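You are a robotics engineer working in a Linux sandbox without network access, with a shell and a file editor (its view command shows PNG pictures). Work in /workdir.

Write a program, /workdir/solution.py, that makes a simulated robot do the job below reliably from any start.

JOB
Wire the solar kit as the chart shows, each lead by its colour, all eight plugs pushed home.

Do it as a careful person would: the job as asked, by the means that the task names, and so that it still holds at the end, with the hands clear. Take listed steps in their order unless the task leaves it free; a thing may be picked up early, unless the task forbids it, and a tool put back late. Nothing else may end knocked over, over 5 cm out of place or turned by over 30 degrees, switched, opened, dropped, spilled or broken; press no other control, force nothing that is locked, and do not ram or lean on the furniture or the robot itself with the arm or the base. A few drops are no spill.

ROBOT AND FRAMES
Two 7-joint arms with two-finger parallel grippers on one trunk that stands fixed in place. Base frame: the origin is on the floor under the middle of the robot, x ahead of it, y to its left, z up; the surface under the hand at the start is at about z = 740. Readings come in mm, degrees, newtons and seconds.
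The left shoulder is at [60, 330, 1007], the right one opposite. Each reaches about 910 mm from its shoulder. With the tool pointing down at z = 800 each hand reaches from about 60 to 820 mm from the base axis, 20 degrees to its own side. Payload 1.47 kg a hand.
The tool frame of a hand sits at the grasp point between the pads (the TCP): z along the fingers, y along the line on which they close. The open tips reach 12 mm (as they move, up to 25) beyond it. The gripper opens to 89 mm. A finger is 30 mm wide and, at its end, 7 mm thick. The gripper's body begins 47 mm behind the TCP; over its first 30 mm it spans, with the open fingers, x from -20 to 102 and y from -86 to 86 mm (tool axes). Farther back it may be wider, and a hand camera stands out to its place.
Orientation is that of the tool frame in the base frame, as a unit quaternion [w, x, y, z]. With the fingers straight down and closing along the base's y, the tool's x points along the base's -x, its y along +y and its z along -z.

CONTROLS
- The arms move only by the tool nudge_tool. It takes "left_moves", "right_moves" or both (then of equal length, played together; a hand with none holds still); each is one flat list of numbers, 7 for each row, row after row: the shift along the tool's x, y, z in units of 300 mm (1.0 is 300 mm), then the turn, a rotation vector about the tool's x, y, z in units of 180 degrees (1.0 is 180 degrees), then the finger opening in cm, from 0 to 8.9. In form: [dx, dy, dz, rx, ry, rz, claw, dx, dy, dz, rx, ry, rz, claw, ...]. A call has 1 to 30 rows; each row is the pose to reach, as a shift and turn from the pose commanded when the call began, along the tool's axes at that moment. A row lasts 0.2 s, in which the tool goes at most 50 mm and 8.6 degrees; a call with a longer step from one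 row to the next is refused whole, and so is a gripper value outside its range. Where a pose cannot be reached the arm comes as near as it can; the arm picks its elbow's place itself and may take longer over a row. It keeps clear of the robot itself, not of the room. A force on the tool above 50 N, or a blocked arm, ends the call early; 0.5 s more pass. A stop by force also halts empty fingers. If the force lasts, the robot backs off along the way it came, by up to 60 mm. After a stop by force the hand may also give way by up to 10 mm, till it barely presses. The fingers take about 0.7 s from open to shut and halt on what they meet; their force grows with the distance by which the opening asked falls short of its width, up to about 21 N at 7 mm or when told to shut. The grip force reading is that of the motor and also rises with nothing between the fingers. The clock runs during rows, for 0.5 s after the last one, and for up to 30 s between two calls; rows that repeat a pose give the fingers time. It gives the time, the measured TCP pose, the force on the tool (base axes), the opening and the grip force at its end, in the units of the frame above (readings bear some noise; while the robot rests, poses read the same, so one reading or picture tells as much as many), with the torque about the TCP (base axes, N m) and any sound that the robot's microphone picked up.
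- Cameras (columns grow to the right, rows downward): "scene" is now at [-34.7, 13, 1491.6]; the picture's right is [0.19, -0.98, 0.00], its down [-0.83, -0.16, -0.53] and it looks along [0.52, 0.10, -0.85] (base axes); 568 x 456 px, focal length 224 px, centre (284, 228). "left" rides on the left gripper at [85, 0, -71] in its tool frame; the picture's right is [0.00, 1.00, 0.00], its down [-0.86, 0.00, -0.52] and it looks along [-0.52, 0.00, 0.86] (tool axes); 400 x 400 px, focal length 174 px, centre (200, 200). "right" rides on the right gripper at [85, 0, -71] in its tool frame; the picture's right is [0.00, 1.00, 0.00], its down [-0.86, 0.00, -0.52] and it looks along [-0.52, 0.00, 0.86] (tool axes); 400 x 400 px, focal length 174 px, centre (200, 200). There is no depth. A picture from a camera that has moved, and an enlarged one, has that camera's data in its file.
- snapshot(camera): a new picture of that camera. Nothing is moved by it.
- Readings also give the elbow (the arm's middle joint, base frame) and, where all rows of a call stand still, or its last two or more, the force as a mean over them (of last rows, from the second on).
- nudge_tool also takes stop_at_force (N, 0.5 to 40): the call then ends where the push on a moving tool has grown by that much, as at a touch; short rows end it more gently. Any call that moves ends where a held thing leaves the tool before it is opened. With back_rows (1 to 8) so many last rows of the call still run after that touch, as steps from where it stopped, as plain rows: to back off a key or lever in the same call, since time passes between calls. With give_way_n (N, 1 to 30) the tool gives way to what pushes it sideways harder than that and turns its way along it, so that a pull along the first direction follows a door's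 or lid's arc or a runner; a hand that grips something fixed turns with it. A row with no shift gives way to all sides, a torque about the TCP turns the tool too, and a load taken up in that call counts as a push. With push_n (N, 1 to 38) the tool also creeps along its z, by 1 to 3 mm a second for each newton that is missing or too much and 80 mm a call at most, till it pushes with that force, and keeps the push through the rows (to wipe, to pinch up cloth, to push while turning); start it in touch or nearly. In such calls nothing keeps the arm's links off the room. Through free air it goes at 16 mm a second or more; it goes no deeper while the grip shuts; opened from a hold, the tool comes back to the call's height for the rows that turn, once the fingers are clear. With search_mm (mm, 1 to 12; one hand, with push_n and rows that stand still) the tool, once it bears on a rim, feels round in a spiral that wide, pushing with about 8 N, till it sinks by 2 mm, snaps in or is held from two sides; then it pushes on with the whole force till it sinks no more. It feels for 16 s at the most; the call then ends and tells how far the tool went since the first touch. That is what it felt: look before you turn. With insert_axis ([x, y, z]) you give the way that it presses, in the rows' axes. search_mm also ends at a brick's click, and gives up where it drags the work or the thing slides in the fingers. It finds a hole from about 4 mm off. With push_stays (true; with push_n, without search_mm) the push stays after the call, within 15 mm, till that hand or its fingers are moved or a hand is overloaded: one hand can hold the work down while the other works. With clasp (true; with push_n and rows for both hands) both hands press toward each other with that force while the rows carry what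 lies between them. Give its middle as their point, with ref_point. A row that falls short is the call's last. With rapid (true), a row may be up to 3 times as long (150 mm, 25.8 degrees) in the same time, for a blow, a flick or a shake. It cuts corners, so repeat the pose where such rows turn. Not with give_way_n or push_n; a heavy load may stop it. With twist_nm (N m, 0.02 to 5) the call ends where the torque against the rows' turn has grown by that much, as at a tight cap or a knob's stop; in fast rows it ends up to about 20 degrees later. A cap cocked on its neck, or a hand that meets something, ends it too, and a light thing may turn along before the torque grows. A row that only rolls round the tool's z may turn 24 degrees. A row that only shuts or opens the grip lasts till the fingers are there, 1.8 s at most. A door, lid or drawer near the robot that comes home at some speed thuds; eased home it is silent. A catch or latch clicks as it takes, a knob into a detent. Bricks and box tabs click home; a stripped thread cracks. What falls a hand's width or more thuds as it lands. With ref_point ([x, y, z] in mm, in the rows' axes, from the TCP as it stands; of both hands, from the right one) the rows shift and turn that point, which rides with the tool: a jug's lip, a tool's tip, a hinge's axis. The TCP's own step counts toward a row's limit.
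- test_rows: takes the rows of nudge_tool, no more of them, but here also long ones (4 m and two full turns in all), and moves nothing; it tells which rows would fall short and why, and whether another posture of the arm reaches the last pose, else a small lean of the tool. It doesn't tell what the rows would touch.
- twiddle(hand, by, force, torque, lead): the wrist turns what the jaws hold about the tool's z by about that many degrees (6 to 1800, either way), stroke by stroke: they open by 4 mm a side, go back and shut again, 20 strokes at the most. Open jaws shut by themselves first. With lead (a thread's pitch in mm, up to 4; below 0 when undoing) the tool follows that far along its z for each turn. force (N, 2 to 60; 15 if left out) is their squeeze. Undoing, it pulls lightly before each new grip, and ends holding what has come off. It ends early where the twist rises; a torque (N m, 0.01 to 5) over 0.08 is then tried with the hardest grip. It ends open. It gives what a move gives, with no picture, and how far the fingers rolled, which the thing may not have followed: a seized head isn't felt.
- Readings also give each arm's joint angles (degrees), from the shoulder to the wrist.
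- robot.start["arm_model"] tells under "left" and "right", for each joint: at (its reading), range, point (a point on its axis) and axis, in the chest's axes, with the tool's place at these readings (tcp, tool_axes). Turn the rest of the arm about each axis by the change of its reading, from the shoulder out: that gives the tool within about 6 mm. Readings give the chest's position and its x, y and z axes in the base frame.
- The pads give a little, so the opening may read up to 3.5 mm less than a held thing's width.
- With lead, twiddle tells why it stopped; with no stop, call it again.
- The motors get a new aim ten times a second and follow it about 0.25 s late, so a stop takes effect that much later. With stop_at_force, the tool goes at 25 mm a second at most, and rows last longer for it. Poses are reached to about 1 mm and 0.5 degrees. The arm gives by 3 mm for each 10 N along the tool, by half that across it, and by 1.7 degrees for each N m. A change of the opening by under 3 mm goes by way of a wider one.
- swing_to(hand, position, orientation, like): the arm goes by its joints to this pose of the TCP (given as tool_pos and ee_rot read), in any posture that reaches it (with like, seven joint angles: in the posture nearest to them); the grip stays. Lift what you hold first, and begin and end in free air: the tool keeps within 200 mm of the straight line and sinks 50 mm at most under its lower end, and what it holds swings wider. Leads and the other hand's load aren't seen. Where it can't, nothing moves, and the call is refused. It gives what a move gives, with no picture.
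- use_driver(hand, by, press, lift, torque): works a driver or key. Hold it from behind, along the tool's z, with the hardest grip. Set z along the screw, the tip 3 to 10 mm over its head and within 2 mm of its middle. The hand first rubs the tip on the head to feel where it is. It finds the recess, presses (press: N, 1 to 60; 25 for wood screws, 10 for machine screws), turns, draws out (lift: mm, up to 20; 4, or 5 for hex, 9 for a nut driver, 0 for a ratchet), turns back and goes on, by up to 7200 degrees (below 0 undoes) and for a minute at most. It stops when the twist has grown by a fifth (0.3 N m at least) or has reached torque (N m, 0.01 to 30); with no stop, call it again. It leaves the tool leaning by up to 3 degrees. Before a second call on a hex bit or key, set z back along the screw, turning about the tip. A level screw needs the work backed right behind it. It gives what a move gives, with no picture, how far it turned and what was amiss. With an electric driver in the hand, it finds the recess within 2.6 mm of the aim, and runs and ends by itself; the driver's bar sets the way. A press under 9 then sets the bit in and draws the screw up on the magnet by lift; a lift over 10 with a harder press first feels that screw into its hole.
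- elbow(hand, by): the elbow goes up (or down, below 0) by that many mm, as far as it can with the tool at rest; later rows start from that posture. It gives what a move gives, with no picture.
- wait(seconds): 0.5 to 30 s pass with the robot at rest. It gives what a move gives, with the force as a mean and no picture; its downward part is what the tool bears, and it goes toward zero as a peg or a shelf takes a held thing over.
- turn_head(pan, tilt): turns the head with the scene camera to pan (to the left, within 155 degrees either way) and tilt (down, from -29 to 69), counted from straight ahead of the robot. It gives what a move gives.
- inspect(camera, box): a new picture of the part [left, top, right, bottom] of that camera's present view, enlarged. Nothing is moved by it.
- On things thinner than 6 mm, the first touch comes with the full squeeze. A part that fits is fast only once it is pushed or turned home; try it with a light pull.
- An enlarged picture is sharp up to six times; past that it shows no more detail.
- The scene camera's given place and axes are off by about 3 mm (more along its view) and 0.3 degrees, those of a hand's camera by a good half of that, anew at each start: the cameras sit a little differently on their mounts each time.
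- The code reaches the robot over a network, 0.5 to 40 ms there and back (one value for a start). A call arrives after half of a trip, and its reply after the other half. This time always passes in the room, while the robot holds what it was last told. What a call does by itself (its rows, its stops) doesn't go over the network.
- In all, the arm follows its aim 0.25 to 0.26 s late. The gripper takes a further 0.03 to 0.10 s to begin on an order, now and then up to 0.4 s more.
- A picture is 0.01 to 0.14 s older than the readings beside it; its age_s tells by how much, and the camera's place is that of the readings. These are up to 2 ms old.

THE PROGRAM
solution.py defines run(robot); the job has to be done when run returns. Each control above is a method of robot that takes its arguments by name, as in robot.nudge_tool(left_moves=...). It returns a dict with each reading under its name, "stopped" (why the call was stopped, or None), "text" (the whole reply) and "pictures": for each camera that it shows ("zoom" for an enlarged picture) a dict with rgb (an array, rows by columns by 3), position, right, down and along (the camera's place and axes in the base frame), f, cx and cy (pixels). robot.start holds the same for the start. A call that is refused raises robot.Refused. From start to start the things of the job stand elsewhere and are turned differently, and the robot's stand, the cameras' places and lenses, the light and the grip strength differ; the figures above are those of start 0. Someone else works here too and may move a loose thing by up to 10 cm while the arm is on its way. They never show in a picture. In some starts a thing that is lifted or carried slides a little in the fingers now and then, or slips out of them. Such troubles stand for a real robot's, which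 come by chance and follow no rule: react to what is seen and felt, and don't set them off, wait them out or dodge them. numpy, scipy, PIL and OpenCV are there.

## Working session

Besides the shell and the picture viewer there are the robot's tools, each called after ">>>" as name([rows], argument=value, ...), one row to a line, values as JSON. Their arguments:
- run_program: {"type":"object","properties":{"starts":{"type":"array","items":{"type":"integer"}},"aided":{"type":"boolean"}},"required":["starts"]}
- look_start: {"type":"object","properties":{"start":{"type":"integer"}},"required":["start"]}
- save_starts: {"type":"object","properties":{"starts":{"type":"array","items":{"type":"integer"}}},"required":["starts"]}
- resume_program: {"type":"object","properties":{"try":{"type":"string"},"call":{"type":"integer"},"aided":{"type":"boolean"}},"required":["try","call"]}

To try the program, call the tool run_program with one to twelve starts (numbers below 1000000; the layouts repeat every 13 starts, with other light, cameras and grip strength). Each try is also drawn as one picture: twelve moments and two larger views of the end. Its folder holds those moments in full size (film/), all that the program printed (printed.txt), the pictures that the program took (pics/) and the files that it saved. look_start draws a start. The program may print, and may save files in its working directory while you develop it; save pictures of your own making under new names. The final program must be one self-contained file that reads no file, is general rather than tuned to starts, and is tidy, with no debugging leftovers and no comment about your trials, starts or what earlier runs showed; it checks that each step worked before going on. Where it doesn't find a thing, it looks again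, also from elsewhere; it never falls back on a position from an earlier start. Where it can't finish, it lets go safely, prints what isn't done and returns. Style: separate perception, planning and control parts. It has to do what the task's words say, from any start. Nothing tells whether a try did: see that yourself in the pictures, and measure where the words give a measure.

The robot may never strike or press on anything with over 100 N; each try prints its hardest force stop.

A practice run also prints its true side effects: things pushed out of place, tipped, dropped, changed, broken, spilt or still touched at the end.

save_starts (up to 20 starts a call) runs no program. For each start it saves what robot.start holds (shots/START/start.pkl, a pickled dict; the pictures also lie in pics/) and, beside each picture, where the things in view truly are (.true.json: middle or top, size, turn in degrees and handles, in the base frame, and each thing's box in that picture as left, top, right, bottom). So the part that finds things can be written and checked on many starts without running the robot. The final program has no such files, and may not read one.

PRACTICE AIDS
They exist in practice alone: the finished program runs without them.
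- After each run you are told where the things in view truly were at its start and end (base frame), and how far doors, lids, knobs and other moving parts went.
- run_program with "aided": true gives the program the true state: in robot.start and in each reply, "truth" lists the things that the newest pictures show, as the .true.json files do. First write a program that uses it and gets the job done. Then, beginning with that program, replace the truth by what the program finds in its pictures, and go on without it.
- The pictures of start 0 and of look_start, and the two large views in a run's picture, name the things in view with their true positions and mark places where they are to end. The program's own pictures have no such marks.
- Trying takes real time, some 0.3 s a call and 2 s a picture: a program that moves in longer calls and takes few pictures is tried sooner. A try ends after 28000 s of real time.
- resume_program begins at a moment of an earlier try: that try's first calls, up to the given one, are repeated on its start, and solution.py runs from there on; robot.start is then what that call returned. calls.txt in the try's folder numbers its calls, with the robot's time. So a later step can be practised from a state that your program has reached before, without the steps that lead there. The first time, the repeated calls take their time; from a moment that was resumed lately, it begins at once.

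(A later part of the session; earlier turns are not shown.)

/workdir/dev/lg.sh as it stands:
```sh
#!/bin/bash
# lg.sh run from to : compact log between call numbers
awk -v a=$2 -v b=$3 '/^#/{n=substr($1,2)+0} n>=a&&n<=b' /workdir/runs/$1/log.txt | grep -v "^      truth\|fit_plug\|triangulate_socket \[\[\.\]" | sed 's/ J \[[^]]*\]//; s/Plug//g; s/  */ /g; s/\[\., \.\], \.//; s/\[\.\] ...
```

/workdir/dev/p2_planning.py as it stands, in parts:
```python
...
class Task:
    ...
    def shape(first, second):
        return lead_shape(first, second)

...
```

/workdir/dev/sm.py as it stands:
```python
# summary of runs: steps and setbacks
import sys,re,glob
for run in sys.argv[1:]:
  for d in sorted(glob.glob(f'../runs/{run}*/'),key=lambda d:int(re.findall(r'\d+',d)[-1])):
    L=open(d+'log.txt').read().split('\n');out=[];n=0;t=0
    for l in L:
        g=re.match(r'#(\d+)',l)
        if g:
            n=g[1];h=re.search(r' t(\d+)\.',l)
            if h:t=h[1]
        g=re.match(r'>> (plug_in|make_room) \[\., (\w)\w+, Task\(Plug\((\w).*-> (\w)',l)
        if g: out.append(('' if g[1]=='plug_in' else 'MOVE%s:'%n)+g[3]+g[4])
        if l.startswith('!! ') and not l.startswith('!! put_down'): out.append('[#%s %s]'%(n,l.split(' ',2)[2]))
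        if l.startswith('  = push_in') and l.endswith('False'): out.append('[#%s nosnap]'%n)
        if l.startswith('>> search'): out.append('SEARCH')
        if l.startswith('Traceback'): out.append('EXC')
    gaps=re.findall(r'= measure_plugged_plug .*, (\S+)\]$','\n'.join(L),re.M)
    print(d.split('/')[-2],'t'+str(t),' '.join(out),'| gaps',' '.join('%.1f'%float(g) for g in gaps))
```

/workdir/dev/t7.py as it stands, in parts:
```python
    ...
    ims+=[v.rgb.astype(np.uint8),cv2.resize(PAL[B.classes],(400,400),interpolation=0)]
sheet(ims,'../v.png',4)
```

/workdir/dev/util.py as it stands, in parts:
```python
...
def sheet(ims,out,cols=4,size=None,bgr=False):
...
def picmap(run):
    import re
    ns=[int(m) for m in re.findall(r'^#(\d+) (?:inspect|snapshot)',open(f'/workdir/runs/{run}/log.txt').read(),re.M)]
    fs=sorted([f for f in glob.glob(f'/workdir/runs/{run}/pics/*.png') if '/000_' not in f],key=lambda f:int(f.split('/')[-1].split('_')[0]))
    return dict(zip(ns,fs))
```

>>> run_program(starts=[14,15,16,17,18,19,20,21,22,23,24,25], aided=true)

```text
start 14: the program ran to its end; ended at 373 s after 323 calls; force stops 0; side effects: none; picture: runs/010_start14/film.png
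truly, at the start (base frame, mm): red lead middle [418.0, 349.0, 743.0]; red plug middle [519.0, 437.0, 746.0], turned -69.0 degrees; red plug middle [547.0, 347.0, 746.0], turned -70.0 degrees; white lead middle [466.0, 269.0, 743.0]; white plug middle [598.0, 280.0, 746.0], turned -108.0 degrees; white plug middle [568.0, 184.0, 746.0], turned -108.0 degrees; blue lead middle [452.0, -17.0, 742.0]; blue plug middle [576.0, 27.0, 746.0], turned -92.0 degrees; blue plug middle [572.0, -72.0, 746.0], turned -92.0 degrees; orange lead middle [378.0, -79.0, 743.0]; orange plug middle [498.0, -23.0, 746.0], turned -87.0 degrees; orange plug middle [503.0, -122.0, 746.0], turned -87.0 degrees
truly, at the end (base frame, mm): red lead middle [521.0, 258.0, 761.0]; red plug middle [623.0, 380.0, 782.0], turned -90.0 degrees; red plug middle [623.0, 210.0, 782.0], turned -90.0 degrees; white lead middle [530.0, 50.0, 766.0]; white plug middle [623.0, 160.0, 782.0], turned -91.0 degrees; white plug middle [623.0, -110.0, 782.0], turned -90.0 degrees; blue lead middle [525.0, -34.0, 763.0]; blue plug middle [623.0, 110.0, 783.0], turned -90.0 degrees; blue plug middle [624.0, -180.0, 782.0], turned -91.0 degrees; orange lead middle [505.0, 12.0, 756.0]; orange plug middle [624.0, 60.0, 782.0], turned -91.0 degrees; orange plug middle [624.0, -40.0, 781.0], turned -90.0 degrees; lantern cell middle [433.0, -480.0, 769.0], turned -90.0 degrees; lantern cell middle [433.0, -525.0, 769.0], turned -90.0 degrees; lantern cell middle [433.0, -570.0, 769.0], turned -90.0 degrees; lamp tower middle [563.0, -490.0, 760.0], turned -90.0 degrees
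Setback: the right hand stopped: out of reach.
All eight plugs are home.
clock 373.4

start 15: the program ran to its end; ended at 428 s after 361 calls; force stops 0; side effects: none; picture: runs/010_start15/film.png
truly, at the start (base frame, mm): red lead middle [374.0, 370.0, 742.0]; red plug middle [501.0, 409.0, 746.0], turned -95.0 degrees; red plug middle [492.0, 309.0, 746.0], turned -95.0 degrees; white lead middle [280.0, 59.0, 742.0]; white plug middle [411.0, 81.0, 746.0], turned -103.0 degrees; white plug middle [388.0, -17.0, 746.0], turned -103.0 degrees; blue lead middle [279.0, 108.0, 743.0]; blue plug middle [409.0, 131.0, 746.0], turned -102.0 degrees; blue plug middle [388.0, 33.0, 746.0], turned -103.0 degrees; orange lead middle [263.0, -103.0, 742.0]; orange plug middle [395.0, -118.0, 746.0], turned -119.0 degrees; orange plug middle [346.0, -206.0, 746.0], turned -119.0 degrees
truly, at the end (base frame, mm): red lead middle [407.0, 242.0, 761.0]; red plug middle [523.0, 330.0, 783.0], turned -89.0 degrees; red plug middle [524.0, 160.0, 782.0], turned -90.0 degrees; white lead middle [420.0, -25.0, 762.0]; white plug middle [524.0, 110.0, 782.0], turned -90.0 degrees; white plug middle [524.0, -160.0, 782.0], turned -90.0 degrees; blue lead middle [430.0, -91.0, 768.0]; blue plug middle [522.0, 59.0, 782.0], turned -88.0 degrees; blue plug middle [523.0, -230.0, 782.0], turned -90.0 degrees; orange lead middle [406.0, -50.0, 756.0]; orange plug middle [524.0, 10.0, 782.0], turned -90.0 degrees; orange plug middle [524.0, -90.0, 782.0], turned -90.0 degrees; lantern cell middle [333.0, -530.0, 769.0], turned -90.0 degrees; lantern cell middle [333.0, -575.0, 769.0], turned -90.0 degrees; lamp tower middle [463.0, -540.0, 760.0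], turned -90.0 degrees; lantern cell middle [333.0, -620.0, 769.0], turned -90.0 degrees
Setback: the blue plug isn't where it was.
Setback: the blue plug isn't where it was.
Setback: the white plug has slid in the fingers.
All eight plugs are home.
clock 428.2

start 16: the program ran to its end; ended at 387 s after 335 calls; force stops 0; side effects: none; picture: runs/010_start16/film.png
truly, at the start (base frame, mm): red lead middle [283.0, 289.0, 742.0]; red plug middle [387.0, 371.0, 746.0], turned -74.0 degrees; red plug middle [415.0, 275.0, 746.0], turned -74.0 degrees; white lead middle [283.0, 37.0, 743.0]; white plug middle [413.0, 69.0, 746.0], turned -91.0 degrees; white plug middle [395.0, -31.0, 746.0], turned -97.0 degrees; blue lead middle [283.0, 50.0, 744.0]; blue plug middle [404.0, 117.0, 746.0], turned -83.0 degrees; blue plug middle [402.0, 22.0, 746.0], turned -82.0 degrees; orange lead middle [279.0, -291.0, 742.0]; orange plug middle [349.0, -178.0, 746.0], turned -54.0 degrees; orange plug middle [408.0, -260.0, 746.0], turned -54.0 degrees
truly, at the end (base frame, mm): red lead middle [406.0, 242.0, 761.0]; red plug middle [524.0, 330.0, 782.0], turned -89.0 degrees; red plug middle [523.0, 160.0, 782.0], turned -90.0 degrees; white lead middle [424.0, -38.0, 760.0]; white plug middle [523.0, 110.0, 782.0], turned -90.0 degrees; white plug middle [524.0, -160.0, 782.0], turned -90.0 degrees; blue lead middle [426.0, -78.0, 761.0]; blue plug middle [524.0, 60.0, 781.0], turned -89.0 degrees; blue plug middle [523.0, -230.0, 782.0], turned -90.0 degrees; orange lead middle [404.0, -34.0, 760.0]; orange plug middle [524.0, 10.0, 782.0], turned -90.0 degrees; orange plug middle [523.0, -90.0, 781.0], turned -89.0 degrees; lantern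 cell middle [333.0, -530.0, 769.0], turned -90.0 degrees; lantern cell middle [333.0, -575.0, 769.0], turned -90.0 degrees; lamp tower middle [463.0, -540.0, 760.0], turned -90.0 degrees; lantern cell middle [333.0, -620.0, 769.0], turned -90.0 degrees
Setback: the white plug has slid in the fingers.
Setback: the white plug has slid in the fingers.
All eight plugs are home.
clock 386.9

start 17: the program ran to its end; ended at 382 s after 336 calls; force stops 0; side effects: none; picture: runs/010_start17/film.png
truly, at the start (base frame, mm): red lead middle [316.0, 223.0, 742.0]; red plug middle [453.0, 227.0, 746.0], turned -110.0 degrees; red plug middle [404.0, 122.0, 746.0], turned -111.0 degrees; white lead middle [363.0, 113.0, 743.0]; white plug middle [488.0, 160.0, 746.0], turned -93.0 degrees; white plug middle [484.0, 60.0, 746.0], turned -91.0 degrees; blue lead middle [275.0, 4.0, 743.0]; blue plug middle [339.0, 119.0, 746.0], turned -46.0 degrees; blue plug middle [401.0, 42.0, 746.0], turned -52.0 degrees; orange lead middle [331.0, -176.0, 742.0]; orange plug middle [450.0, -119.0, 746.0], turned -87.0 degrees; orange plug middle [456.0, -219.0, 746.0], turned -87.0 degrees
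truly, at the end (base frame, mm): red lead middle [406.0, 249.0, 761.0]; red plug middle [524.0, 330.0, 782.0], turned -90.0 degrees; red plug middle [523.0, 160.0, 783.0], turned -91.0 degrees; white lead middle [422.0, -39.0, 762.0]; white plug middle [523.0, 109.0, 782.0], turned -87.0 degrees; white plug middle [524.0, -160.0, 781.0], turned -90.0 degrees; blue lead middle [425.0, -88.0, 764.0]; blue plug middle [524.0, 60.0, 782.0], turned -90.0 degrees; blue plug middle [524.0, -230.0, 782.0], turned -90.0 degrees; orange lead middle [405.0, -44.0, 756.0]; orange plug middle [523.0, 10.0, 782.0], turned -90.0 degrees; orange plug middle [523.0, -90.0, 782.0], turned -90.0 degrees; lantern cell middle [333.0, -530.0, 769.0], turned -90.0 degrees; lantern cell middle [333.0, -575.0, 769.0], turned -90.0 degrees; lamp tower middle [463.0, -540.0, 760.0], turned -90.0 degrees; lantern cell middle [333.0, -620.0, 769.0], turned -90.0 degrees
Setback: the white plug has slid in the fingers.
All eight plugs are home.
clock 382.1

start 18: the program ran to its end; ended at 370 s after 324 calls; force stops 0; side effects: none; picture: runs/010_start18/film.png
truly, at the start (base frame, mm): red lead middle [365.0, 356.0, 742.0]; red plug middle [481.0, 419.0, 746.0], turned -84.0 degrees; red plug middle [493.0, 320.0, 746.0], turned -84.0 degrees; white lead middle [358.0, 186.0, 742.0]; white plug middle [491.0, 187.0, 746.0], turned -112.0 degrees; white plug middle [453.0, 94.0, 746.0], turned -112.0 degrees; blue lead middle [330.0, -36.0, 742.0]; blue plug middle [448.0, 24.0, 746.0], turned -85.0 degrees; blue plug middle [457.0, -76.0, 746.0], turned -85.0 degrees; orange lead middle [287.0, -176.0, 742.0]; orange plug middle [418.0, -154.0, 746.0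], turned -103.0 degrees; orange plug middle [395.0, -252.0, 746.0], turned -103.0 degrees
truly, at the end (base frame, mm): red lead middle [407.0, 242.0, 762.0]; red plug middle [524.0, 330.0, 782.0], turned -90.0 degrees; red plug middle [523.0, 160.0, 783.0], turned -90.0 degrees; white lead middle [420.0, -25.0, 764.0]; white plug middle [524.0, 110.0, 783.0], turned -90.0 degrees; white plug middle [524.0, -160.0, 782.0], turned -90.0 degrees; blue lead middle [426.0, -85.0, 760.0]; blue plug middle [524.0, 60.0, 782.0], turned -90.0 degrees; blue plug middle [524.0, -230.0, 782.0], turned -90.0 degrees; orange lead middle [404.0, -43.0, 759.0]; orange plug middle [524.0, 10.0, 782.0], turned -90.0 degrees; orange plug middle [524.0, -90.0, 782.0], turned -90.0 degrees; lantern cell middle [333.0, -530.0, 769.0], turned -90.0 degrees; lantern cell middle [333.0, -575.0, 769.0], turned -90.0 degrees; lamp tower middle [463.0, -540.0, 760.0], turned -90.0 degrees; lantern cell middle [333.0, -620.0, 769.0], turned -90.0 degrees
All eight plugs are home.
clock 369.9

start 19: the program ran to its end; ended at 367 s after 316 calls; force stops 0; side effects: none; picture: runs/010_start19/film.png
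truly, at the start (base frame, mm): red lead middle [335.0, 267.0, 743.0]; red plug middle [468.0, 301.0, 746.0], turned -93.0 degrees; red plug middle [445.0, 201.0, 746.0], turned -96.0 degrees; white lead middle [302.0, 181.0, 742.0]; white plug middle [414.0, 253.0, 746.0], turned -80.0 degrees; white plug middle [432.0, 154.0, 746.0], turned -80.0 degrees; blue lead middle [266.0, 25.0, 742.0]; blue plug middle [390.0, 73.0, 746.0], turned -91.0 degrees; blue plug middle [388.0, -28.0, 746.0], turned -91.0 degrees; orange lead middle [274.0, -153.0, 742.0]; orange plug middle [401.0, -116.0, 746.0], turned -96.0 degrees; orange plug middle [390.0, -216.0, 746.0], turned -96.0 degrees
truly, at the end (base frame, mm): red lead middle [407.0, 301.0, 760.0]; red plug middle [523.0, 380.0, 782.0], turned -89.0 degrees; red plug middle [524.0, 210.0, 782.0], turned -90.0 degrees; white lead middle [420.0, 28.0, 761.0]; white plug middle [523.0, 160.0, 781.0], turned -90.0 degrees; white plug middle [524.0, -110.0, 782.0], turned -90.0 degrees; blue lead middle [426.0, -34.0, 759.0]; blue plug middle [524.0, 110.0, 782.0], turned -91.0 degrees; blue plug middle [524.0, -180.0, 782.0], turned -90.0 degrees; orange lead middle [403.0, 6.0, 759.0]; orange plug middle [523.0, 60.0, 782.0], turned -90.0 degrees; orange plug middle [523.0, -40.0, 782.0], turned -91.0 degrees; lantern cell middle [333.0, -480.0, 769.0], turned -90.0 degrees; lantern cell middle [333.0, -525.0, 769.0], turned -90.0 degrees; lantern cell middle [333.0, -570.0, 769.0], turned -90.0 degrees; lamp tower middle [463.0, -490.0, 760.0], turned -90.0 degrees
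All eight plugs are home.
clock 366.8

start 20: the program ran to its end; ended at 341 s after 306 calls; force stops 0; side effects: none; picture: runs/010_start20/film.png
truly, at the start (base frame, mm): red lead middle [456.0, 180.0, 742.0]; red plug middle [572.0, 245.0, 746.0], turned -83.0 degrees; red plug middle [584.0, 145.0, 746.0], turned -83.0 degrees; white lead middle [450.0, 58.0, 742.0]; white plug middle [581.0, 77.0, 746.0], turned -104.0 degrees; white plug middle [557.0, -20.0, 746.0], turned -104.0 degrees; blue lead middle [451.0, -10.0, 743.0]; blue plug middle [577.0, 30.0, 746.0], turned -94.0 degrees; blue plug middle [570.0, -69.0, 746.0], turned -94.0 degrees; orange lead middle [372.0, -130.0, 742.0]; orange plug middle [504.0, -119.0, 746.0], turned -108.0 degrees; orange plug middle [474.0, -215.0, 746.0], turned -108.0 degrees
truly, at the end (base frame, mm): red lead middle [507.0, 249.0, 760.0]; red plug middle [623.0, 330.0, 782.0], turned -90.0 degrees; red plug middle [624.0, 160.0, 782.0], turned -90.0 degrees; white lead middle [524.0, -36.0, 759.0]; white plug middle [623.0, 110.0, 782.0], turned -90.0 degrees; white plug middle [624.0, -160.0, 782.0], turned -90.0 degrees; blue lead middle [526.0, -77.0, 761.0]; blue plug middle [622.0, 60.0, 783.0], turned -90.0 degrees; blue plug middle [623.0, -230.0, 782.0], turned -90.0 degrees; orange lead middle [504.0, -34.0, 761.0]; orange plug middle [623.0, 10.0, 782.0], turned -90.0 degrees; orange plug middle [624.0, -90.0, 783.0], turned -90.0 degrees; lantern cell middle [433.0, -530.0, 769.0], turned -90.0 degrees; lantern cell middle [433.0, -575.0, 769.0], turned -90.0 degrees; lantern cell middle [433.0, -620.0, 769.0], turned -90.0 degrees; lamp tower middle [563.0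, -540.0, 760.0], turned -90.0 degrees
All eight plugs are home.
clock 340.8

start 21: the program ran to its end; ended at 485 s after 392 calls; force stops 0; side effects: none; picture: runs/010_start21/film.png
truly, at the start (base frame, mm): red lead middle [261.0, 261.0, 743.0]; red plug middle [388.0, 315.0, 746.0], turned -88.0 degrees; red plug middle [378.0, 217.0, 746.0], turned -89.0 degrees; white lead middle [348.0, 70.0, 742.0]; white plug middle [429.0, 175.0, 746.0], turned -60.0 degrees; white plug middle [479.0, 88.0, 746.0], turned -60.0 degrees; blue lead middle [274.0, 145.0, 744.0]; blue plug middle [405.0, 124.0, 746.0], turned -120.0 degrees; blue plug middle [353.0, 39.0, 746.0], turned -122.0 degrees; orange lead middle [263.0, -132.0, 742.0]; orange plug middle [378.0, -66.0, 746.0], turned -82.0 degrees; orange plug middle [391.0, -165.0, 746.0], turned -82.0 degrees
truly, at the end (base frame, mm): red lead middle [421.0, 209.0, 757.0]; red plug middle [523.0, 330.0, 782.0], turned -89.0 degrees; red plug middle [523.0, 159.0, 781.0], turned -87.0 degrees; white lead middle [425.0, -20.0, 758.0]; white plug middle [523.0, 111.0, 782.0], turned -91.0 degrees; white plug middle [524.0, -160.0, 782.0], turned -91.0 degrees; blue lead middle [426.0, -81.0, 764.0]; blue plug middle [524.0, 60.0, 782.0], turned -90.0 degrees; blue plug middle [524.0, -229.0, 782.0], turned -91.0 degrees; orange lead middle [408.0, -63.0, 757.0]; orange plug middle [524.0, 10.0, 782.0], turned -89.0 degrees; orange plug middle [524.0, -90.0, 782.0], turned -90.0 degrees; lantern cell middle [333.0, -530.0, 769.0], turned -90.0 degrees; lantern cell middle [333.0, -575.0, 769.0], turned -90.0 degrees; lamp tower middle [463.0, -540.0, 760.0], turned -90.0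 degrees; lantern cell middle [333.0, -620.0, 769.0], turned -90.0 degrees
Setback: the fingers closed to 2.5 mm.
Setback: the fingers closed to 2.1 mm.
Setback: the fingers closed to 2.1 mm.
All eight plugs are home.
clock 485.1

start 22: the program ran to its end; ended at 394 s after 337 calls; force stops 0; side effects: none; picture: runs/010_start22/film.png
truly, at the start (base frame, mm): red lead middle [314.0, 326.0, 742.0]; red plug middle [426.0, 397.0, 746.0], turned -80.0 degrees; red plug middle [444.0, 298.0, 746.0], turned -80.0 degrees; white lead middle [337.0, 201.0, 742.0]; white plug middle [464.0, 239.0, 746.0], turned -95.0 degrees; white plug middle [454.0, 140.0, 746.0], turned -95.0 degrees; blue lead middle [367.0, 30.0, 742.0]; blue plug middle [492.0, 75.0, 746.0], turned -92.0 degrees; blue plug middle [488.0, -25.0, 746.0], turned -92.0 degrees; orange lead middle [281.0, -275.0, 742.0]; orange plug middle [367.0, -174.0, 746.0], turned -63.0 degrees; orange plug middle [413.0, -264.0, 746.0], turned -63.0 degrees
truly, at the end (base frame, mm): red lead middle [406.0, 243.0, 761.0]; red plug middle [523.0, 330.0, 782.0], turned -90.0 degrees; red plug middle [523.0, 160.0, 782.0], turned -91.0 degrees; white lead middle [459.0, -40.0, 768.0]; white plug middle [523.0, 109.0, 781.0], turned -86.0 degrees; white plug middle [524.0, -160.0, 782.0], turned -90.0 degrees; blue lead middle [426.0, -86.0, 760.0]; blue plug middle [523.0, 60.0, 783.0], turned -90.0 degrees; blue plug middle [523.0, -230.0, 782.0], turned -91.0 degrees; orange lead middle [408.0, -60.0, 758.0]; orange plug middle [524.0, 10.0, 782.0], turned -89.0 degrees; orange plug middle [524.0, -90.0, 782.0], turned -89.0 degrees; lantern cell middle [333.0, -530.0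, 769.0], turned -90.0 degrees; lantern cell middle [333.0, -575.0, 769.0], turned -90.0 degrees; lamp tower middle [463.0, -540.0, 760.0], turned -90.0 degrees; lantern cell middle [333.0, -620.0, 769.0], turned -90.0 degrees
Setback: the white plug has slid in the fingers.
All eight plugs are home.
clock 393.5

start 23: the program ran to its end; ended at 347 s after 304 calls; force stops 0; side effects: none; picture: runs/010_start23/film.png
truly, at the start (base frame, mm): red lead middle [277.0, 341.0, 742.0]; red plug middle [407.0, 319.0, 746.0], turned -122.0 degrees; red plug middle [355.0, 234.0, 746.0], turned -122.0 degrees; white lead middle [361.0, 52.0, 742.0]; white plug middle [490.0, 75.0, 746.0], turned -100.0 degrees; white plug middle [471.0, -23.0, 746.0], turned -98.0 degrees; blue lead middle [294.0, 53.0, 743.0]; blue plug middle [380.0, 139.0, 746.0], turned -67.0 degrees; blue plug middle [432.0, 62.0, 746.0], turned -75.0 degrees; orange lead middle [326.0, -198.0, 742.0]; orange plug middle [452.0, -158.0, 746.0], turned -95.0 degrees; orange plug middle [444.0, -258.0, 746.0], turned -95.0 degrees
truly, at the end (base frame, mm): red lead middle [406.0, 241.0, 760.0]; red plug middle [524.0, 330.0, 782.0], turned -90.0 degrees; red plug middle [523.0, 160.0, 782.0], turned -90.0 degrees; white lead middle [421.0, -24.0, 761.0]; white plug middle [524.0, 110.0, 782.0], turned -90.0 degrees; white plug middle [524.0, -160.0, 782.0], turned -90.0 degrees; blue lead middle [425.0, -86.0, 765.0]; blue plug middle [524.0, 60.0, 783.0], turned -89.0 degrees; blue plug middle [524.0, -230.0, 782.0], turned -89.0 degrees; orange lead middle [405.0, -46.0, 758.0]; orange plug middle [524.0, 10.0, 782.0], turned -89.0 degrees; orange plug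 middle [524.0, -90.0, 782.0], turned -90.0 degrees; lantern cell middle [333.0, -530.0, 769.0], turned -90.0 degrees; lantern cell middle [333.0, -575.0, 769.0], turned -90.0 degrees; lamp tower middle [463.0, -540.0, 760.0], turned -90.0 degrees; lantern cell middle [333.0, -620.0, 769.0], turned -90.0 degrees
All eight plugs are home.
clock 346.5

start 24: the program ran to its end; ended at 330 s after 304 calls; force stops 0; side effects: none; picture: runs/010_start24/film.png
truly, at the start (base frame, mm): red lead middle [247.0, 267.0, 742.0]; red plug middle [377.0, 243.0, 746.0], turned -123.0 degrees; red plug middle [323.0, 159.0, 746.0], turned -123.0 degrees; white lead middle [338.0, -4.0, 743.0]; white plug middle [458.0, 49.0, 746.0], turned -86.0 degrees; white plug middle [464.0, -51.0, 746.0], turned -87.0 degrees; blue lead middle [328.0, -67.0, 742.0]; blue plug middle [446.0, -12.0, 746.0], turned -85.0 degrees; blue plug middle [454.0, -112.0, 746.0], turned -85.0 degrees; orange lead middle [343.0, -199.0, 742.0]; orange plug middle [473.0, -176.0, 746.0], turned -102.0 degrees; orange plug middle [452.0, -274.0, 746.0], turned -102.0 degrees
truly, at the end (base frame, mm): red lead middle [407.0, 249.0, 762.0]; red plug middle [523.0, 330.0, 783.0], turned -90.0 degrees; red plug middle [523.0, 160.0, 783.0], turned -92.0 degrees; white lead middle [421.0, -24.0, 759.0]; white plug middle [524.0, 110.0, 782.0], turned -90.0 degrees; white plug middle [524.0, -160.0, 782.0], turned -90.0 degrees; blue lead middle [426.0, -83.0, 759.0]; blue plug middle [524.0, 60.0, 782.0], turned -90.0 degrees; blue plug middle [524.0, -230.0, 782.0], turned -90.0 degrees; orange lead middle [403.0, -34.0, 759.0]; orange plug middle [524.0, 10.0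, 782.0], turned -90.0 degrees; orange plug middle [523.0, -90.0, 782.0], turned -90.0 degrees; lantern cell middle [333.0, -530.0, 769.0], turned -90.0 degrees; lantern cell middle [333.0, -575.0, 769.0], turned -90.0 degrees; lamp tower middle [463.0, -540.0, 760.0], turned -90.0 degrees; lantern cell middle [333.0, -620.0, 769.0], turned -90.0 degrees
All eight plugs are home.
clock 330.0

start 25: the program ran to its end; ended at 382 s after 331 calls; force stops 0; side effects: none; picture: runs/010_start25/film.png
truly, at the start (base frame, mm): red lead middle [275.0, 306.0, 743.0]; red plug middle [407.0, 311.0, 746.0], turned -110.0 degrees; red plug middle [373.0, 217.0, 746.0], turned -110.0 degrees; white lead middle [375.0, 194.0, 742.0]; white plug middle [503.0, 226.0, 746.0], turned -98.0 degrees; white plug middle [489.0, 127.0, 746.0], turned -98.0 degrees; blue lead middle [329.0, -105.0, 743.0]; blue plug middle [400.0, 1.0, 746.0], turned -61.0 degrees; blue plug middle [466.0, -80.0, 746.0], turned -60.0 degrees; orange lead middle [311.0, -138.0, 743.0]; orange plug middle [442.0, -135.0, 746.0], turned -110.0 degrees; orange plug middle [409.0, -229.0, 746.0], turned -110.0 degrees
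truly, at the end (base frame, mm): red lead middle [407.0, 248.0, 760.0]; red plug middle [524.0, 330.0, 782.0], turned -90.0 degrees; red plug middle [524.0, 160.0, 782.0], turned -90.0 degrees; white lead middle [420.0, -20.0, 761.0]; white plug middle [524.0, 110.0, 782.0], turned -89.0 degrees; white plug middle [524.0, -159.0, 782.0], turned -91.0 degrees; blue lead middle [445.0, -62.0, 767.0]; blue plug middle [524.0, 60.0, 781.0], turned -90.0 degrees; blue plug middle [524.0, -229.0, 782.0], turned -93.0 degrees; orange lead middle [422.0, -61.0, 759.0]; orange plug middle [524.0, 10.0, 781.0], turned -89.0 degrees; orange plug middle [524.0, -90.0, 781.0], turned -90.0 degrees; lantern cell middle [333.0, -530.0, 769.0], turned -90.0 degrees; lantern cell middle [333.0, -575.0, 769.0], turned -90.0 degrees; lamp tower middle [463.0, -540.0, 760.0], turned -90.0 degrees; lantern cell middle [333.0, -620.0, 769.0], turned -90.0 degrees
All eight plugs are home.
clock 382.2
```

```bash
cd /workdir/dev; python sm.py 010
cp ../solution.py old/sol010.py
```

```text
010_start14 t372 b2 o3 oA bC w1 rP rS MOVE250:wB wB [#269 the right hand stopped: out of reach] wB | gaps 1.0 0.4 0.4 -0.1 -0.1 -0.0 0.8 -0.3
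010_start15 t427 b2 o3 wB oA bC [#149 the blue plug isn't where it was] rS MOVE186:bC [#188 the blue plug isn't where it was] w1 [#206 the white plug has slid in the fingers] MOVE211:w1 w1 MOVE254:bC bC MOVE299:rP rP | gaps 0.1 0.0 -0.2 1.3 -0.1 -0.2 -0.0 0.2
010_start16 t385 wB [#25 the white plug has slid in the fingers] b2 wB [#78 the white plug has slid in the fingers] wB bC w1 rS rP o3 oA | gaps 0.2 0.9 0.3 0.2 -0.3 0.3 0.1 0.3
010_start17 t381 o3 oA bC wB [#130 the white plug has slid in the fingers] rP w1 wB rS MOVE268:b2 b2 | gaps 0.1 0.4 0.0 -0.4 -0.1 0.2 0.4 -0.3
010_start18 t368 b2 o3 bC wB oA rS rP MOVE253:w1 w1 | gaps 0.1 0.3 -0.4 -0.2 -0.2 -0.3 0.2 -0.2
010_start19 t365 b2 o3 bC wB oA w1 rP MOVE250:rS rS | gaps 0.2 -0.2 -0.0 -0.3 0.1 0.9 0.3 -0.2
010_start20 t339 rP rS w1 b2 o3 wB bC oA | gaps 0.4 -0.1 -0.3 0.9 -0.3 -0.4 -0.1 0.3
010_start21 t484 o3 oA wB w1 rP rS MOVE211:bC bC MOVE263:b2 MOVE278:b2 MOVE291:b2 [#299 the fingers closed to 2.5 mm] MOVE303:b2 [#311 the fingers closed to 2.1 mm] MOVE315:b2 [#323 the fingers closed to 2.1 mm] MOVE327:b2 b2 | gaps 0.6 0.7 0.4 -0.3 -0.2 -0.3 0.1 -0.1
010_start22 t392 bC oA w1 wB [#131 the white plug has slid in the fingers] wB rS rP o3 MOVE269:b2 b2 | gaps -0.1 0.7 0.2 -0.4 -0.2 -0.1 -0.0 0.3
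010_start23 t345 w1 o3 oA bC wB b2 rS rP | gaps 0.0 0.6 -0.3 -0.3 -0.3 -0.3 0.1 -0.2
010_start24 t329 rP w1 b2 o3 bC wB rS oA | gaps 0.1 -0.1 -0.2 -0.2 -0.2 0.8 0.2 -0.2
010_start25 t381 bC b2 o3 oA wB rP MOVE217:w1 w1 MOVE264:rS rS | gaps 0.2 -0.2 -0.3 -0.1 -0.1 -0.0 0.0 0.0
```

```bash
cd /workdir/dev; cat > t10.py <<'E'
import re,sys,numpy as np
# history of seated plugs' x (truth), and force/depth at the end of pushes
for run in sys.argv[1:]:
    L=open(f'../runs/{run}/log.txt').read().split('\n');H={}
    for i,l in enumerate(L):
        if l.startswith('      truth') and 'inspect scene' in L[i-1]:
            for t in re.findall(r'(\w) (\[.*?\]) y(\S+) t(\w+)',l):
                p=eval(t[1])
                if p[2]>775: H.setdefault((t[0],int(round(p[1]/10))*10),[]).append(int(p[0])%100)
    print(run,' | '.join('%s%d:%s'%(k[0],k[1],''.join(str(x%10) for x in v)) for k,v in H.items()))
E
python t10.py 010_start{14..25}; ./lg.sh 010_start20 95 135
```

```text
010_start14 b110:3333333333 | o60:444444444 | o-40:44444444 | b-180:4444444 | w160:333333 | r380:33333 | r210:3333 | w-110:3
010_start15 b60:44444442222222 | o10:4444444444444 | w-160:444444444444 | o-90:44444444444 | r160:444444444 | w110:44444 | b-230:333 | r330:3
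010_start16 b60:444444444 | w-160:4444444 | b-230:333333 | w110:33333 | r160:3333 | r330:444 | o10:44 | o-90:3
010_start17 o10:3333333333 | o-90:333333333 | b-230:44444444 | r330:444444 | w110:33333 | w-160:4444 | r160:333 | b60:4
010_start18 b60:444444444 | o10:44444444 | b-230:4444444 | w-160:444444 | o-90:44444 | r160:3333 | r330:444 | w110:4
010_start19 b110:444444444 | o60:33333333 | b-180:4444444 | w-110:444444 | o-40:33333 | w160:3333 | r380:333 | r210:4
010_start20 r330:33333333 | r160:4444444 | w110:333333 | b60:22222 | o10:3333 | w-160:444 | b-230:33 | o-90:4
010_start21 o10:444444444444444 | o-90:44444444444444 | w-160:4444444444444 | w110:333333333333 | r330:33333333333 | r160:4443333333 | b-230:44444444 | b60:4
010_start22 b-230:3333333333 | o-90:444444444 | w110:43333333 | w-160:444444 | r160:33333 | r330:3333 | o10:444 | b60:3
010_start23 w110:44444444 | o10:4444444 | o-90:444444 | b-230:44444 | w-160:4444 | b60:444 | r160:33 | r330:4
010_start24 r330:33333333 | w110:4444444 | b60:444444 | o10:44444 | b-230:4444 | w-160:444 | r160:33 | o-90:3
010_start25 b-230:4444444444 | b60:444444444 | o10:44444444 | o-90:4444444 | w-160:444444 | r330:44444 | w110:444 | r160:4
#95 nudge l t98.4 n2 [609.8 110.2 804.8] F [-4.8 -1.3 -1.3] w 12.0 25.8 
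#96 nudge l t99.3 n2 [610.8 109.9 804.5] F [-5.6 0.6 0.6] w 12.0 26.0 
#97 nudge l t100.2 n2 [611.8 110. 804.4] F [-8. 2.4 2.2] w 12.0 26.1 
#98 nudge l t101.2 n2 [612.7 110.1 804.6] F [-10.2 1.1 0.8] w 12.0 26.0 
#99 nudge l t102.1 n2 [614.7 110.2 804.5] F [-7.9 -0.1 -1.7] w 12.0 25.7 
#100 nudge l t103.0 n2 [615.3 110.3 804.8] F [-9.1 -0.3 -2.1] w 12.0 25.7 ['heard: snap']
#101 nudge l t103.9 n2 [615.9 110.2 804.6] F [-8.5 0.1 -2. ] w 12.0 25.9 
 = push_in [left, (white [-3.4 -1.6 23.7] yaw -179.6 pitch 16.0), [640.6 108.6 782.5], [ 1. -0. 0.]] -> True
#102 nudge l t105.0 n3 [616.6 110.2 804.5] F [-3.4 -1.8 1.6] w 12.0 25.8 
#103 nudge l t106.6 n2 [616.7 110.3 804.6] F [ 0.4 0.2 -0.3] w 21.9 0.0 
#104 nudge l t109.5 n12 [ 332. 430.5 1021.9] F [0.4 1.8 0.2] w 21.9 0.2 
>> work [.]
#105 inspect scene
 filled PANEL SOLAR 1
 = order B:1.6 2:1.4 C:2.3 3:2.0 A:2.5
#106 test left every row is in reach
>> plug_in [., left, Task((blue [574. 31.9 746. ] yaw -7.5 pitch 0.0) -> 2)]
#107 nudge l t113.7 n13 [584.1 110.7 860.7] F [ 0.4 -0.6 0.2] w 21.9 0.0 
#108 inspect left
#109 nudge l t115.4 n6 [583.7 10.7 861.3] F [-0.6 0. 0.1] w 21.9 0.1 
#110 inspect left
 = triangulate_socket [[., .], [638. 61.9 778.7], [ 1. -0. 0.]] -> [640. 58.7 782.9]
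#111 nudge l t117.0 n5 [559.9 -21.3 830.8] F [0.1 0.4 0.8] w 21.9 0.0 
#112 inspect left
 = measure_lying_plug [(blue [582. 28.7 746. ] yaw 0.0 pitch 0.0), [.]] -> (blue [580.2 29. 745.9] yaw -4.4 pitch 0.4)
#113 nudge l t119.1 n6 [571.8 32.2 785.7] F [ 0.4 0.3 -0.3] w 21.9 0.0 
#114 inspect left
 = measure_lying_plug [(blue [582. 28.7 746. ] yaw 0.0 pitch 0.0), [., .]] -> (blue [579.9 28.9 746. ] yaw -4.4 pitch 0.2)
#115 nudge l t120.9 n1 [567.4 29. 771. ] F [-0.9 -0.8 0.2] w 21.9 0.1 
#116 nudge l t121.9 n2 [570.1 29.8 768.8] F [-0.3 -0.6 0. ] w 21.9 0.0 
#117 nudge l t123.0 n2 [570.6 29.8 769. ] F [-0.3 0. -0.6] w 12.0 26.0 
#118 nudge l t125.5 n10 [586.9 61.5 803.6] F [0.4 0.4 0.2] w 12.0 25.5 
#119 inspect left
 = measure_held_plug [(blue [596.2 61.3 780.6] yaw 0.3 pitch 0.1), .] -> (blue [596.2 60. 780.4] yaw 0.1 pitch 0.4)
#120 nudge l t126.9 n4 [604.6 62.7 802.7] F [ 0.6 -0.9 -0.1] w 12.0 25.7 
#121 nudge l t127.8 n2 [604.5 60.3 806.4] F [-0.3 0.3 -0.6] w 12.0 25.8 
#122 nudge l t128.8 n2 [604.6 60.3 806.5] F [ 0. -0.2 0. ] w 12.0 26.1 
#123 nudge l t129.7 n2 [603.3 61. 806.6] F [0.6 0.1 0.5] w 12.0 26.4 
#124 nudge l t130.6 n2 [605.6 60.3 806.4] F [-0.7 -0.1 -0.9] w 12.0 26.0 
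#125 nudge l t131.6 n2 [606.9 60.4 806.3] F [-0.2 0.3 -0.2] w 12.0 26.3 
#126 nudge l t132.5 n2 [608.1 60.6 806.3] F [ 0.3 1.1 -0.3] w 12.0 26.3 
#127 nudge l t133.4 n2 [609.3 60. 806.4] F [-1. 1. 0.7] w 12.0 26.6 
#128 nudge l t134.3 n2 [610.6 60.3 806.2] F [-1.9 1.6 1.1] w 12.0 26.4 
#129 nudge l t135.2 n2 [611.4 60.2 806.2] F [-2.9 1.7 2.5] w 12.0 26.3 
#130 nudge l t136.2 n2 [611.6 60.2 806.3] F [-4.1 2. 0.6] w 12.0 26.3 
#131 nudge l t137.1 n2 [613. 60. 806.3] F [-5.6 2.4 1.6] w 12.0 26.4 
#132 nudge l t138.0 n2 [613.5 60. 806.3] F [-8.5 3.2 1.8] w 12.0 25.8 
#133 nudge l t138.9 n2 [614.2 60.2 806.4] F [-9.6 3.4 0.7] w 12.0 26.1 
#134 nudge l t139.9 n2 [616.7 60. 806. ] F [-8. 3.2 1.2] w 12.0 26.2 
#135 nudge l t140.8 n2 [616.9 60.1 806. ] F [-8.2 3.2 -0.6] w 12.0 25.5 ['heard: snap']
```

```bash
cd /workdir/dev; for a in "15 206" "16 25" "16 78" "17 130" "22 131"; do set -- $a; grep -B1 -A0 "= measure_held_plug.*None" ../runs/010_start$1/log.txt | cut -c1-260 | head -4; done | sort -u; grep -n -B4 "= measure_held_plug.*None" ../runs/010_start1[567]/log.txt ../runs/010_start22/log.txt | grep "inspect" | cut -c1-80; ./lg.sh 010_start14 262 272 240; ./lg.sh 010_start15 140 150;./lg.sh 010_start15 184 190
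```

```text
  = fit_plug [Plug(white [ 487.3 -162.4  784.1] yaw -0.4 pitch -0.1), [.], [[ 0.  3. -0.], [-1.5  0.  -2.6]]] -> [Plug(white [ 487.7 -164.6  784.7] yaw -0.2 pitch 0.3), [0.467, 0.562, 0.350]]
  = fit_plug [Plug(white [ 492.5 -158.9  779.4] yaw 0.1 pitch -0.2), [.], [[-0.  3.  0.], [-1.6 -0.  -2.5]]] -> [Plug(white [ 493.  -162.4  780.1] yaw -0.1 pitch -0.2), [0.400, 0.500, 0.750]]
  = fit_plug [Plug(white [ 494.7 -166.1  780.4] yaw 0.0 pitch -0.2), [.], [[-0.  3.  0.], [-1.6 -0.  -2.6]]] -> [Plug(white [ 495.5 -168.3  781.5] yaw 0.3 pitch 0.4), [0.467, 0.625, 0.300]]
  = fit_plug [Plug(white [ 495.6 -165.1  780.6] yaw 0.2 pitch 0.1), [.], [[-0.  3.  0.], [-1.5 -0.  -2.6]]] -> [Plug(white [ 495.8 -167.5  780.9] yaw 0.6 pitch 0.2), [0.467, 0.438, 0.200]]
  = fit_plug [Plug(white [491.8 109.5 781.8] yaw 0.4 pitch 0.0), [.], [[-0.  3.  0.], [-1.6 -0.  -2.6]]] -> [Plug(white [492.2 110.1 782.7] yaw 0.2 pitch -0.5), [0.400, 0.375, 0.650]]
  = measure_held_plug [Plug(white [ 487.3 -162.4  784.1] yaw -0.4 pitch -0.1), .] -> None
  = measure_held_plug [Plug(white [ 492.5 -158.9  779.4] yaw 0.1 pitch -0.2), .] -> None
  = measure_held_plug [Plug(white [ 495.6 -165.1  780.6] yaw 0.2 pitch 0.1), .] -> None
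  = measure_held_plug [Plug(white [491.8 109.5 781.8] yaw 0.4 pitch 0.0), .] -> None
--
../runs/010_start15/log.txt-387-#204 inspect left
../runs/010_start16/log.txt-50-#23 inspect right
../runs/010_start16/log.txt-153-#76 inspect right
../runs/010_start17/log.txt-233-#128 inspect right
../runs/010_start22/log.txt-234-#129 inspect right
#262 nudge l t296.4 n10 [ 331. 429.6 1022.3] F [ 0.7 -0.8 -0.2] w 21.8 0.0 
>> work [.]
#263 inspect scene
 filled PANEL SOLAR 1 2 3 A C
 = order B:1.1
#264 test right every row is in reach
>> plug_in [., right, Task((white [503.2 175.3 746. ] yaw 7.5 pitch 0.0) -> B)]
#265 nudge r t300.8 n14 [579.9 -62.5 861.5] F [-0.3 -0.1 0. ] w 21.5 0.2 
#266 inspect right
#267 nudge r t302.6 n6 [ 586.7 -165.6 862.1] F [-1.1 0.1 0.4] w 21.5 0.1 
#268 inspect right
 = triangulate_socket [[., .], [ 643.8 -113.1 778.4], [ 1. 0. -0.]] -> [ 635.6 -110.5 782.1]
#269 nudge r t304.8 n13 [507.3 120.1 849.1] F [-0.3 0.6 0.6] w 21.5 0.1 ['right hand out of reach, approached as far as the arm can: row 8 (row 8: joint 1 at its end (1 is at the shoulder); short by 38.0 mm and 1.0 degrees)']
!! plug_in the right hand stopped: out of reach
#270 nudge r t308.2 n14 [ 332.3 -401.9 1021.9] F [0.3 0. 0.1] w 21.5 0.0 
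#271 swing r t309.6 n0 [ 330. -399.6 1020.3] F [-0.2 0.3 0.3] w 21.5 0.0 
>> work [.]
#272 inspect scene
 filled PANEL SOLAR 1 2 3 A C
 = order B:1.1
#140 nudge r t157.0 n2 [512.6 -90.3 802. ] F [ 0.5 0.3 -0.5] w 21.4 0.1 
#141 nudge r t159.7 n11 [ 330.1 -399.7 1017.8] F [ 0. -0.3 0.7] w 21.4 0.1 
>> work [.]
#142 inspect scene
 filled 2 3 A B
 = order PANEL:2.1 SOLAR:1.4 1:2.0 C:1.3
 = no room (white [413.4 79.9 746. ] yaw 0.0 pitch 0.0) 0.000 0.240 0.000
#143 test right every row is in reach
>> plug_in [., right, Task((blue [411.4 101.9 746. ] yaw -45.0 pitch 0.0) -> C)]
#144 nudge r t163.4 n10 [ 483.5 -185.4 862.1] F [0.3 0. 0.2] w 21.4 0.0 
#145 inspect right
#146 nudge r t165.2 n6 [ 483.9 -285.1 862.2] F [ 0.2 -0.5 -0.1] w 21.4 0.0 
#147 inspect right
 = triangulate_socket [[., .], [ 539.5 -234.9 777.9], [ 1. 0. -0.]] -> [ 537.8 -230.5 784. ]
#148 nudge r t168.4 n13 [362.8 74.5 831. ] F [ 0.9 -0.9 0.7] w 21.4 0.0 
#149 inspect right
!! plug_in the blue plug isn't where it was
#150 nudge r t172.3 n13 [ 331.1 -398.8 1019.5] F [ 0.1 0.1 -1. ] w 21.4 0.0 
>> work [.]
#184 nudge l t209.3 n10 [ 329.9 429.2 1019.1] F [-0.1 -0.2 -0.8] w 21.5 0.0 
>> work [.]
#185 inspect scene
 filled SOLAR 2 3 A B
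 = order PANEL:1.5 1:2.3 C:1.5
 = no room (white [413.4 79.9 746. ] yaw 0.0 pitch 0.0) 0.000 0.253 0.000
 = no room (blue [415.4 97.9 746. ] yaw -45.0 pitch 0.0) 0.000 0.364 0.086
#186 test left every row is in reach
>> make_room [., left, Task((blue [415.4 97.9 746. ] yaw -45.0 pitch 0.0) -> C)]
#187 nudge l t213.6 n12 [450.4 97.2 900.7] F [ 0.7 -0.1 -0.3] w 21.5 0.0 
#188 inspect left
!! make_room the blue plug isn't where it was
#189 nudge l t216.4 n10 [ 330.7 431.1 1018.8] F [-0.4 0.1 1.1] w 21.5 0.0 
>> work [.]
#190 inspect scene
 filled SOLAR 2 3 A B
 = order PANEL:1.4 1:2.2 C:1.4
```

```bash
cd /workdir/dev; cat > sh2.py <<'E'
import sys
from util import *
ims=[];S=int(sys.argv[2])
for a in sys.argv[3:]:
    if '_' in a: run=a;continue
    im=cv2.imread(picmap(run)[int(a)])
    im=cv2.resize(im,(int(im.shape[1]*S/im.shape[0]),S),interpolation=cv2.INTER_AREA if S<im.shape[0] else cv2.INTER_CUBIC)
    cv2.putText(im,run[-2:]+' #'+a,(4,18),0,0.6,(0,255,255),2);ims.append(im)
sheet(ims,'../v.png',int(sys.argv[1]),bgr=True)
E
python sh2.py 4 380 010_start15 142 149 188 204 010_start16 23 76 010_start17 128 010_start22 129
```

```text
(no output)
```

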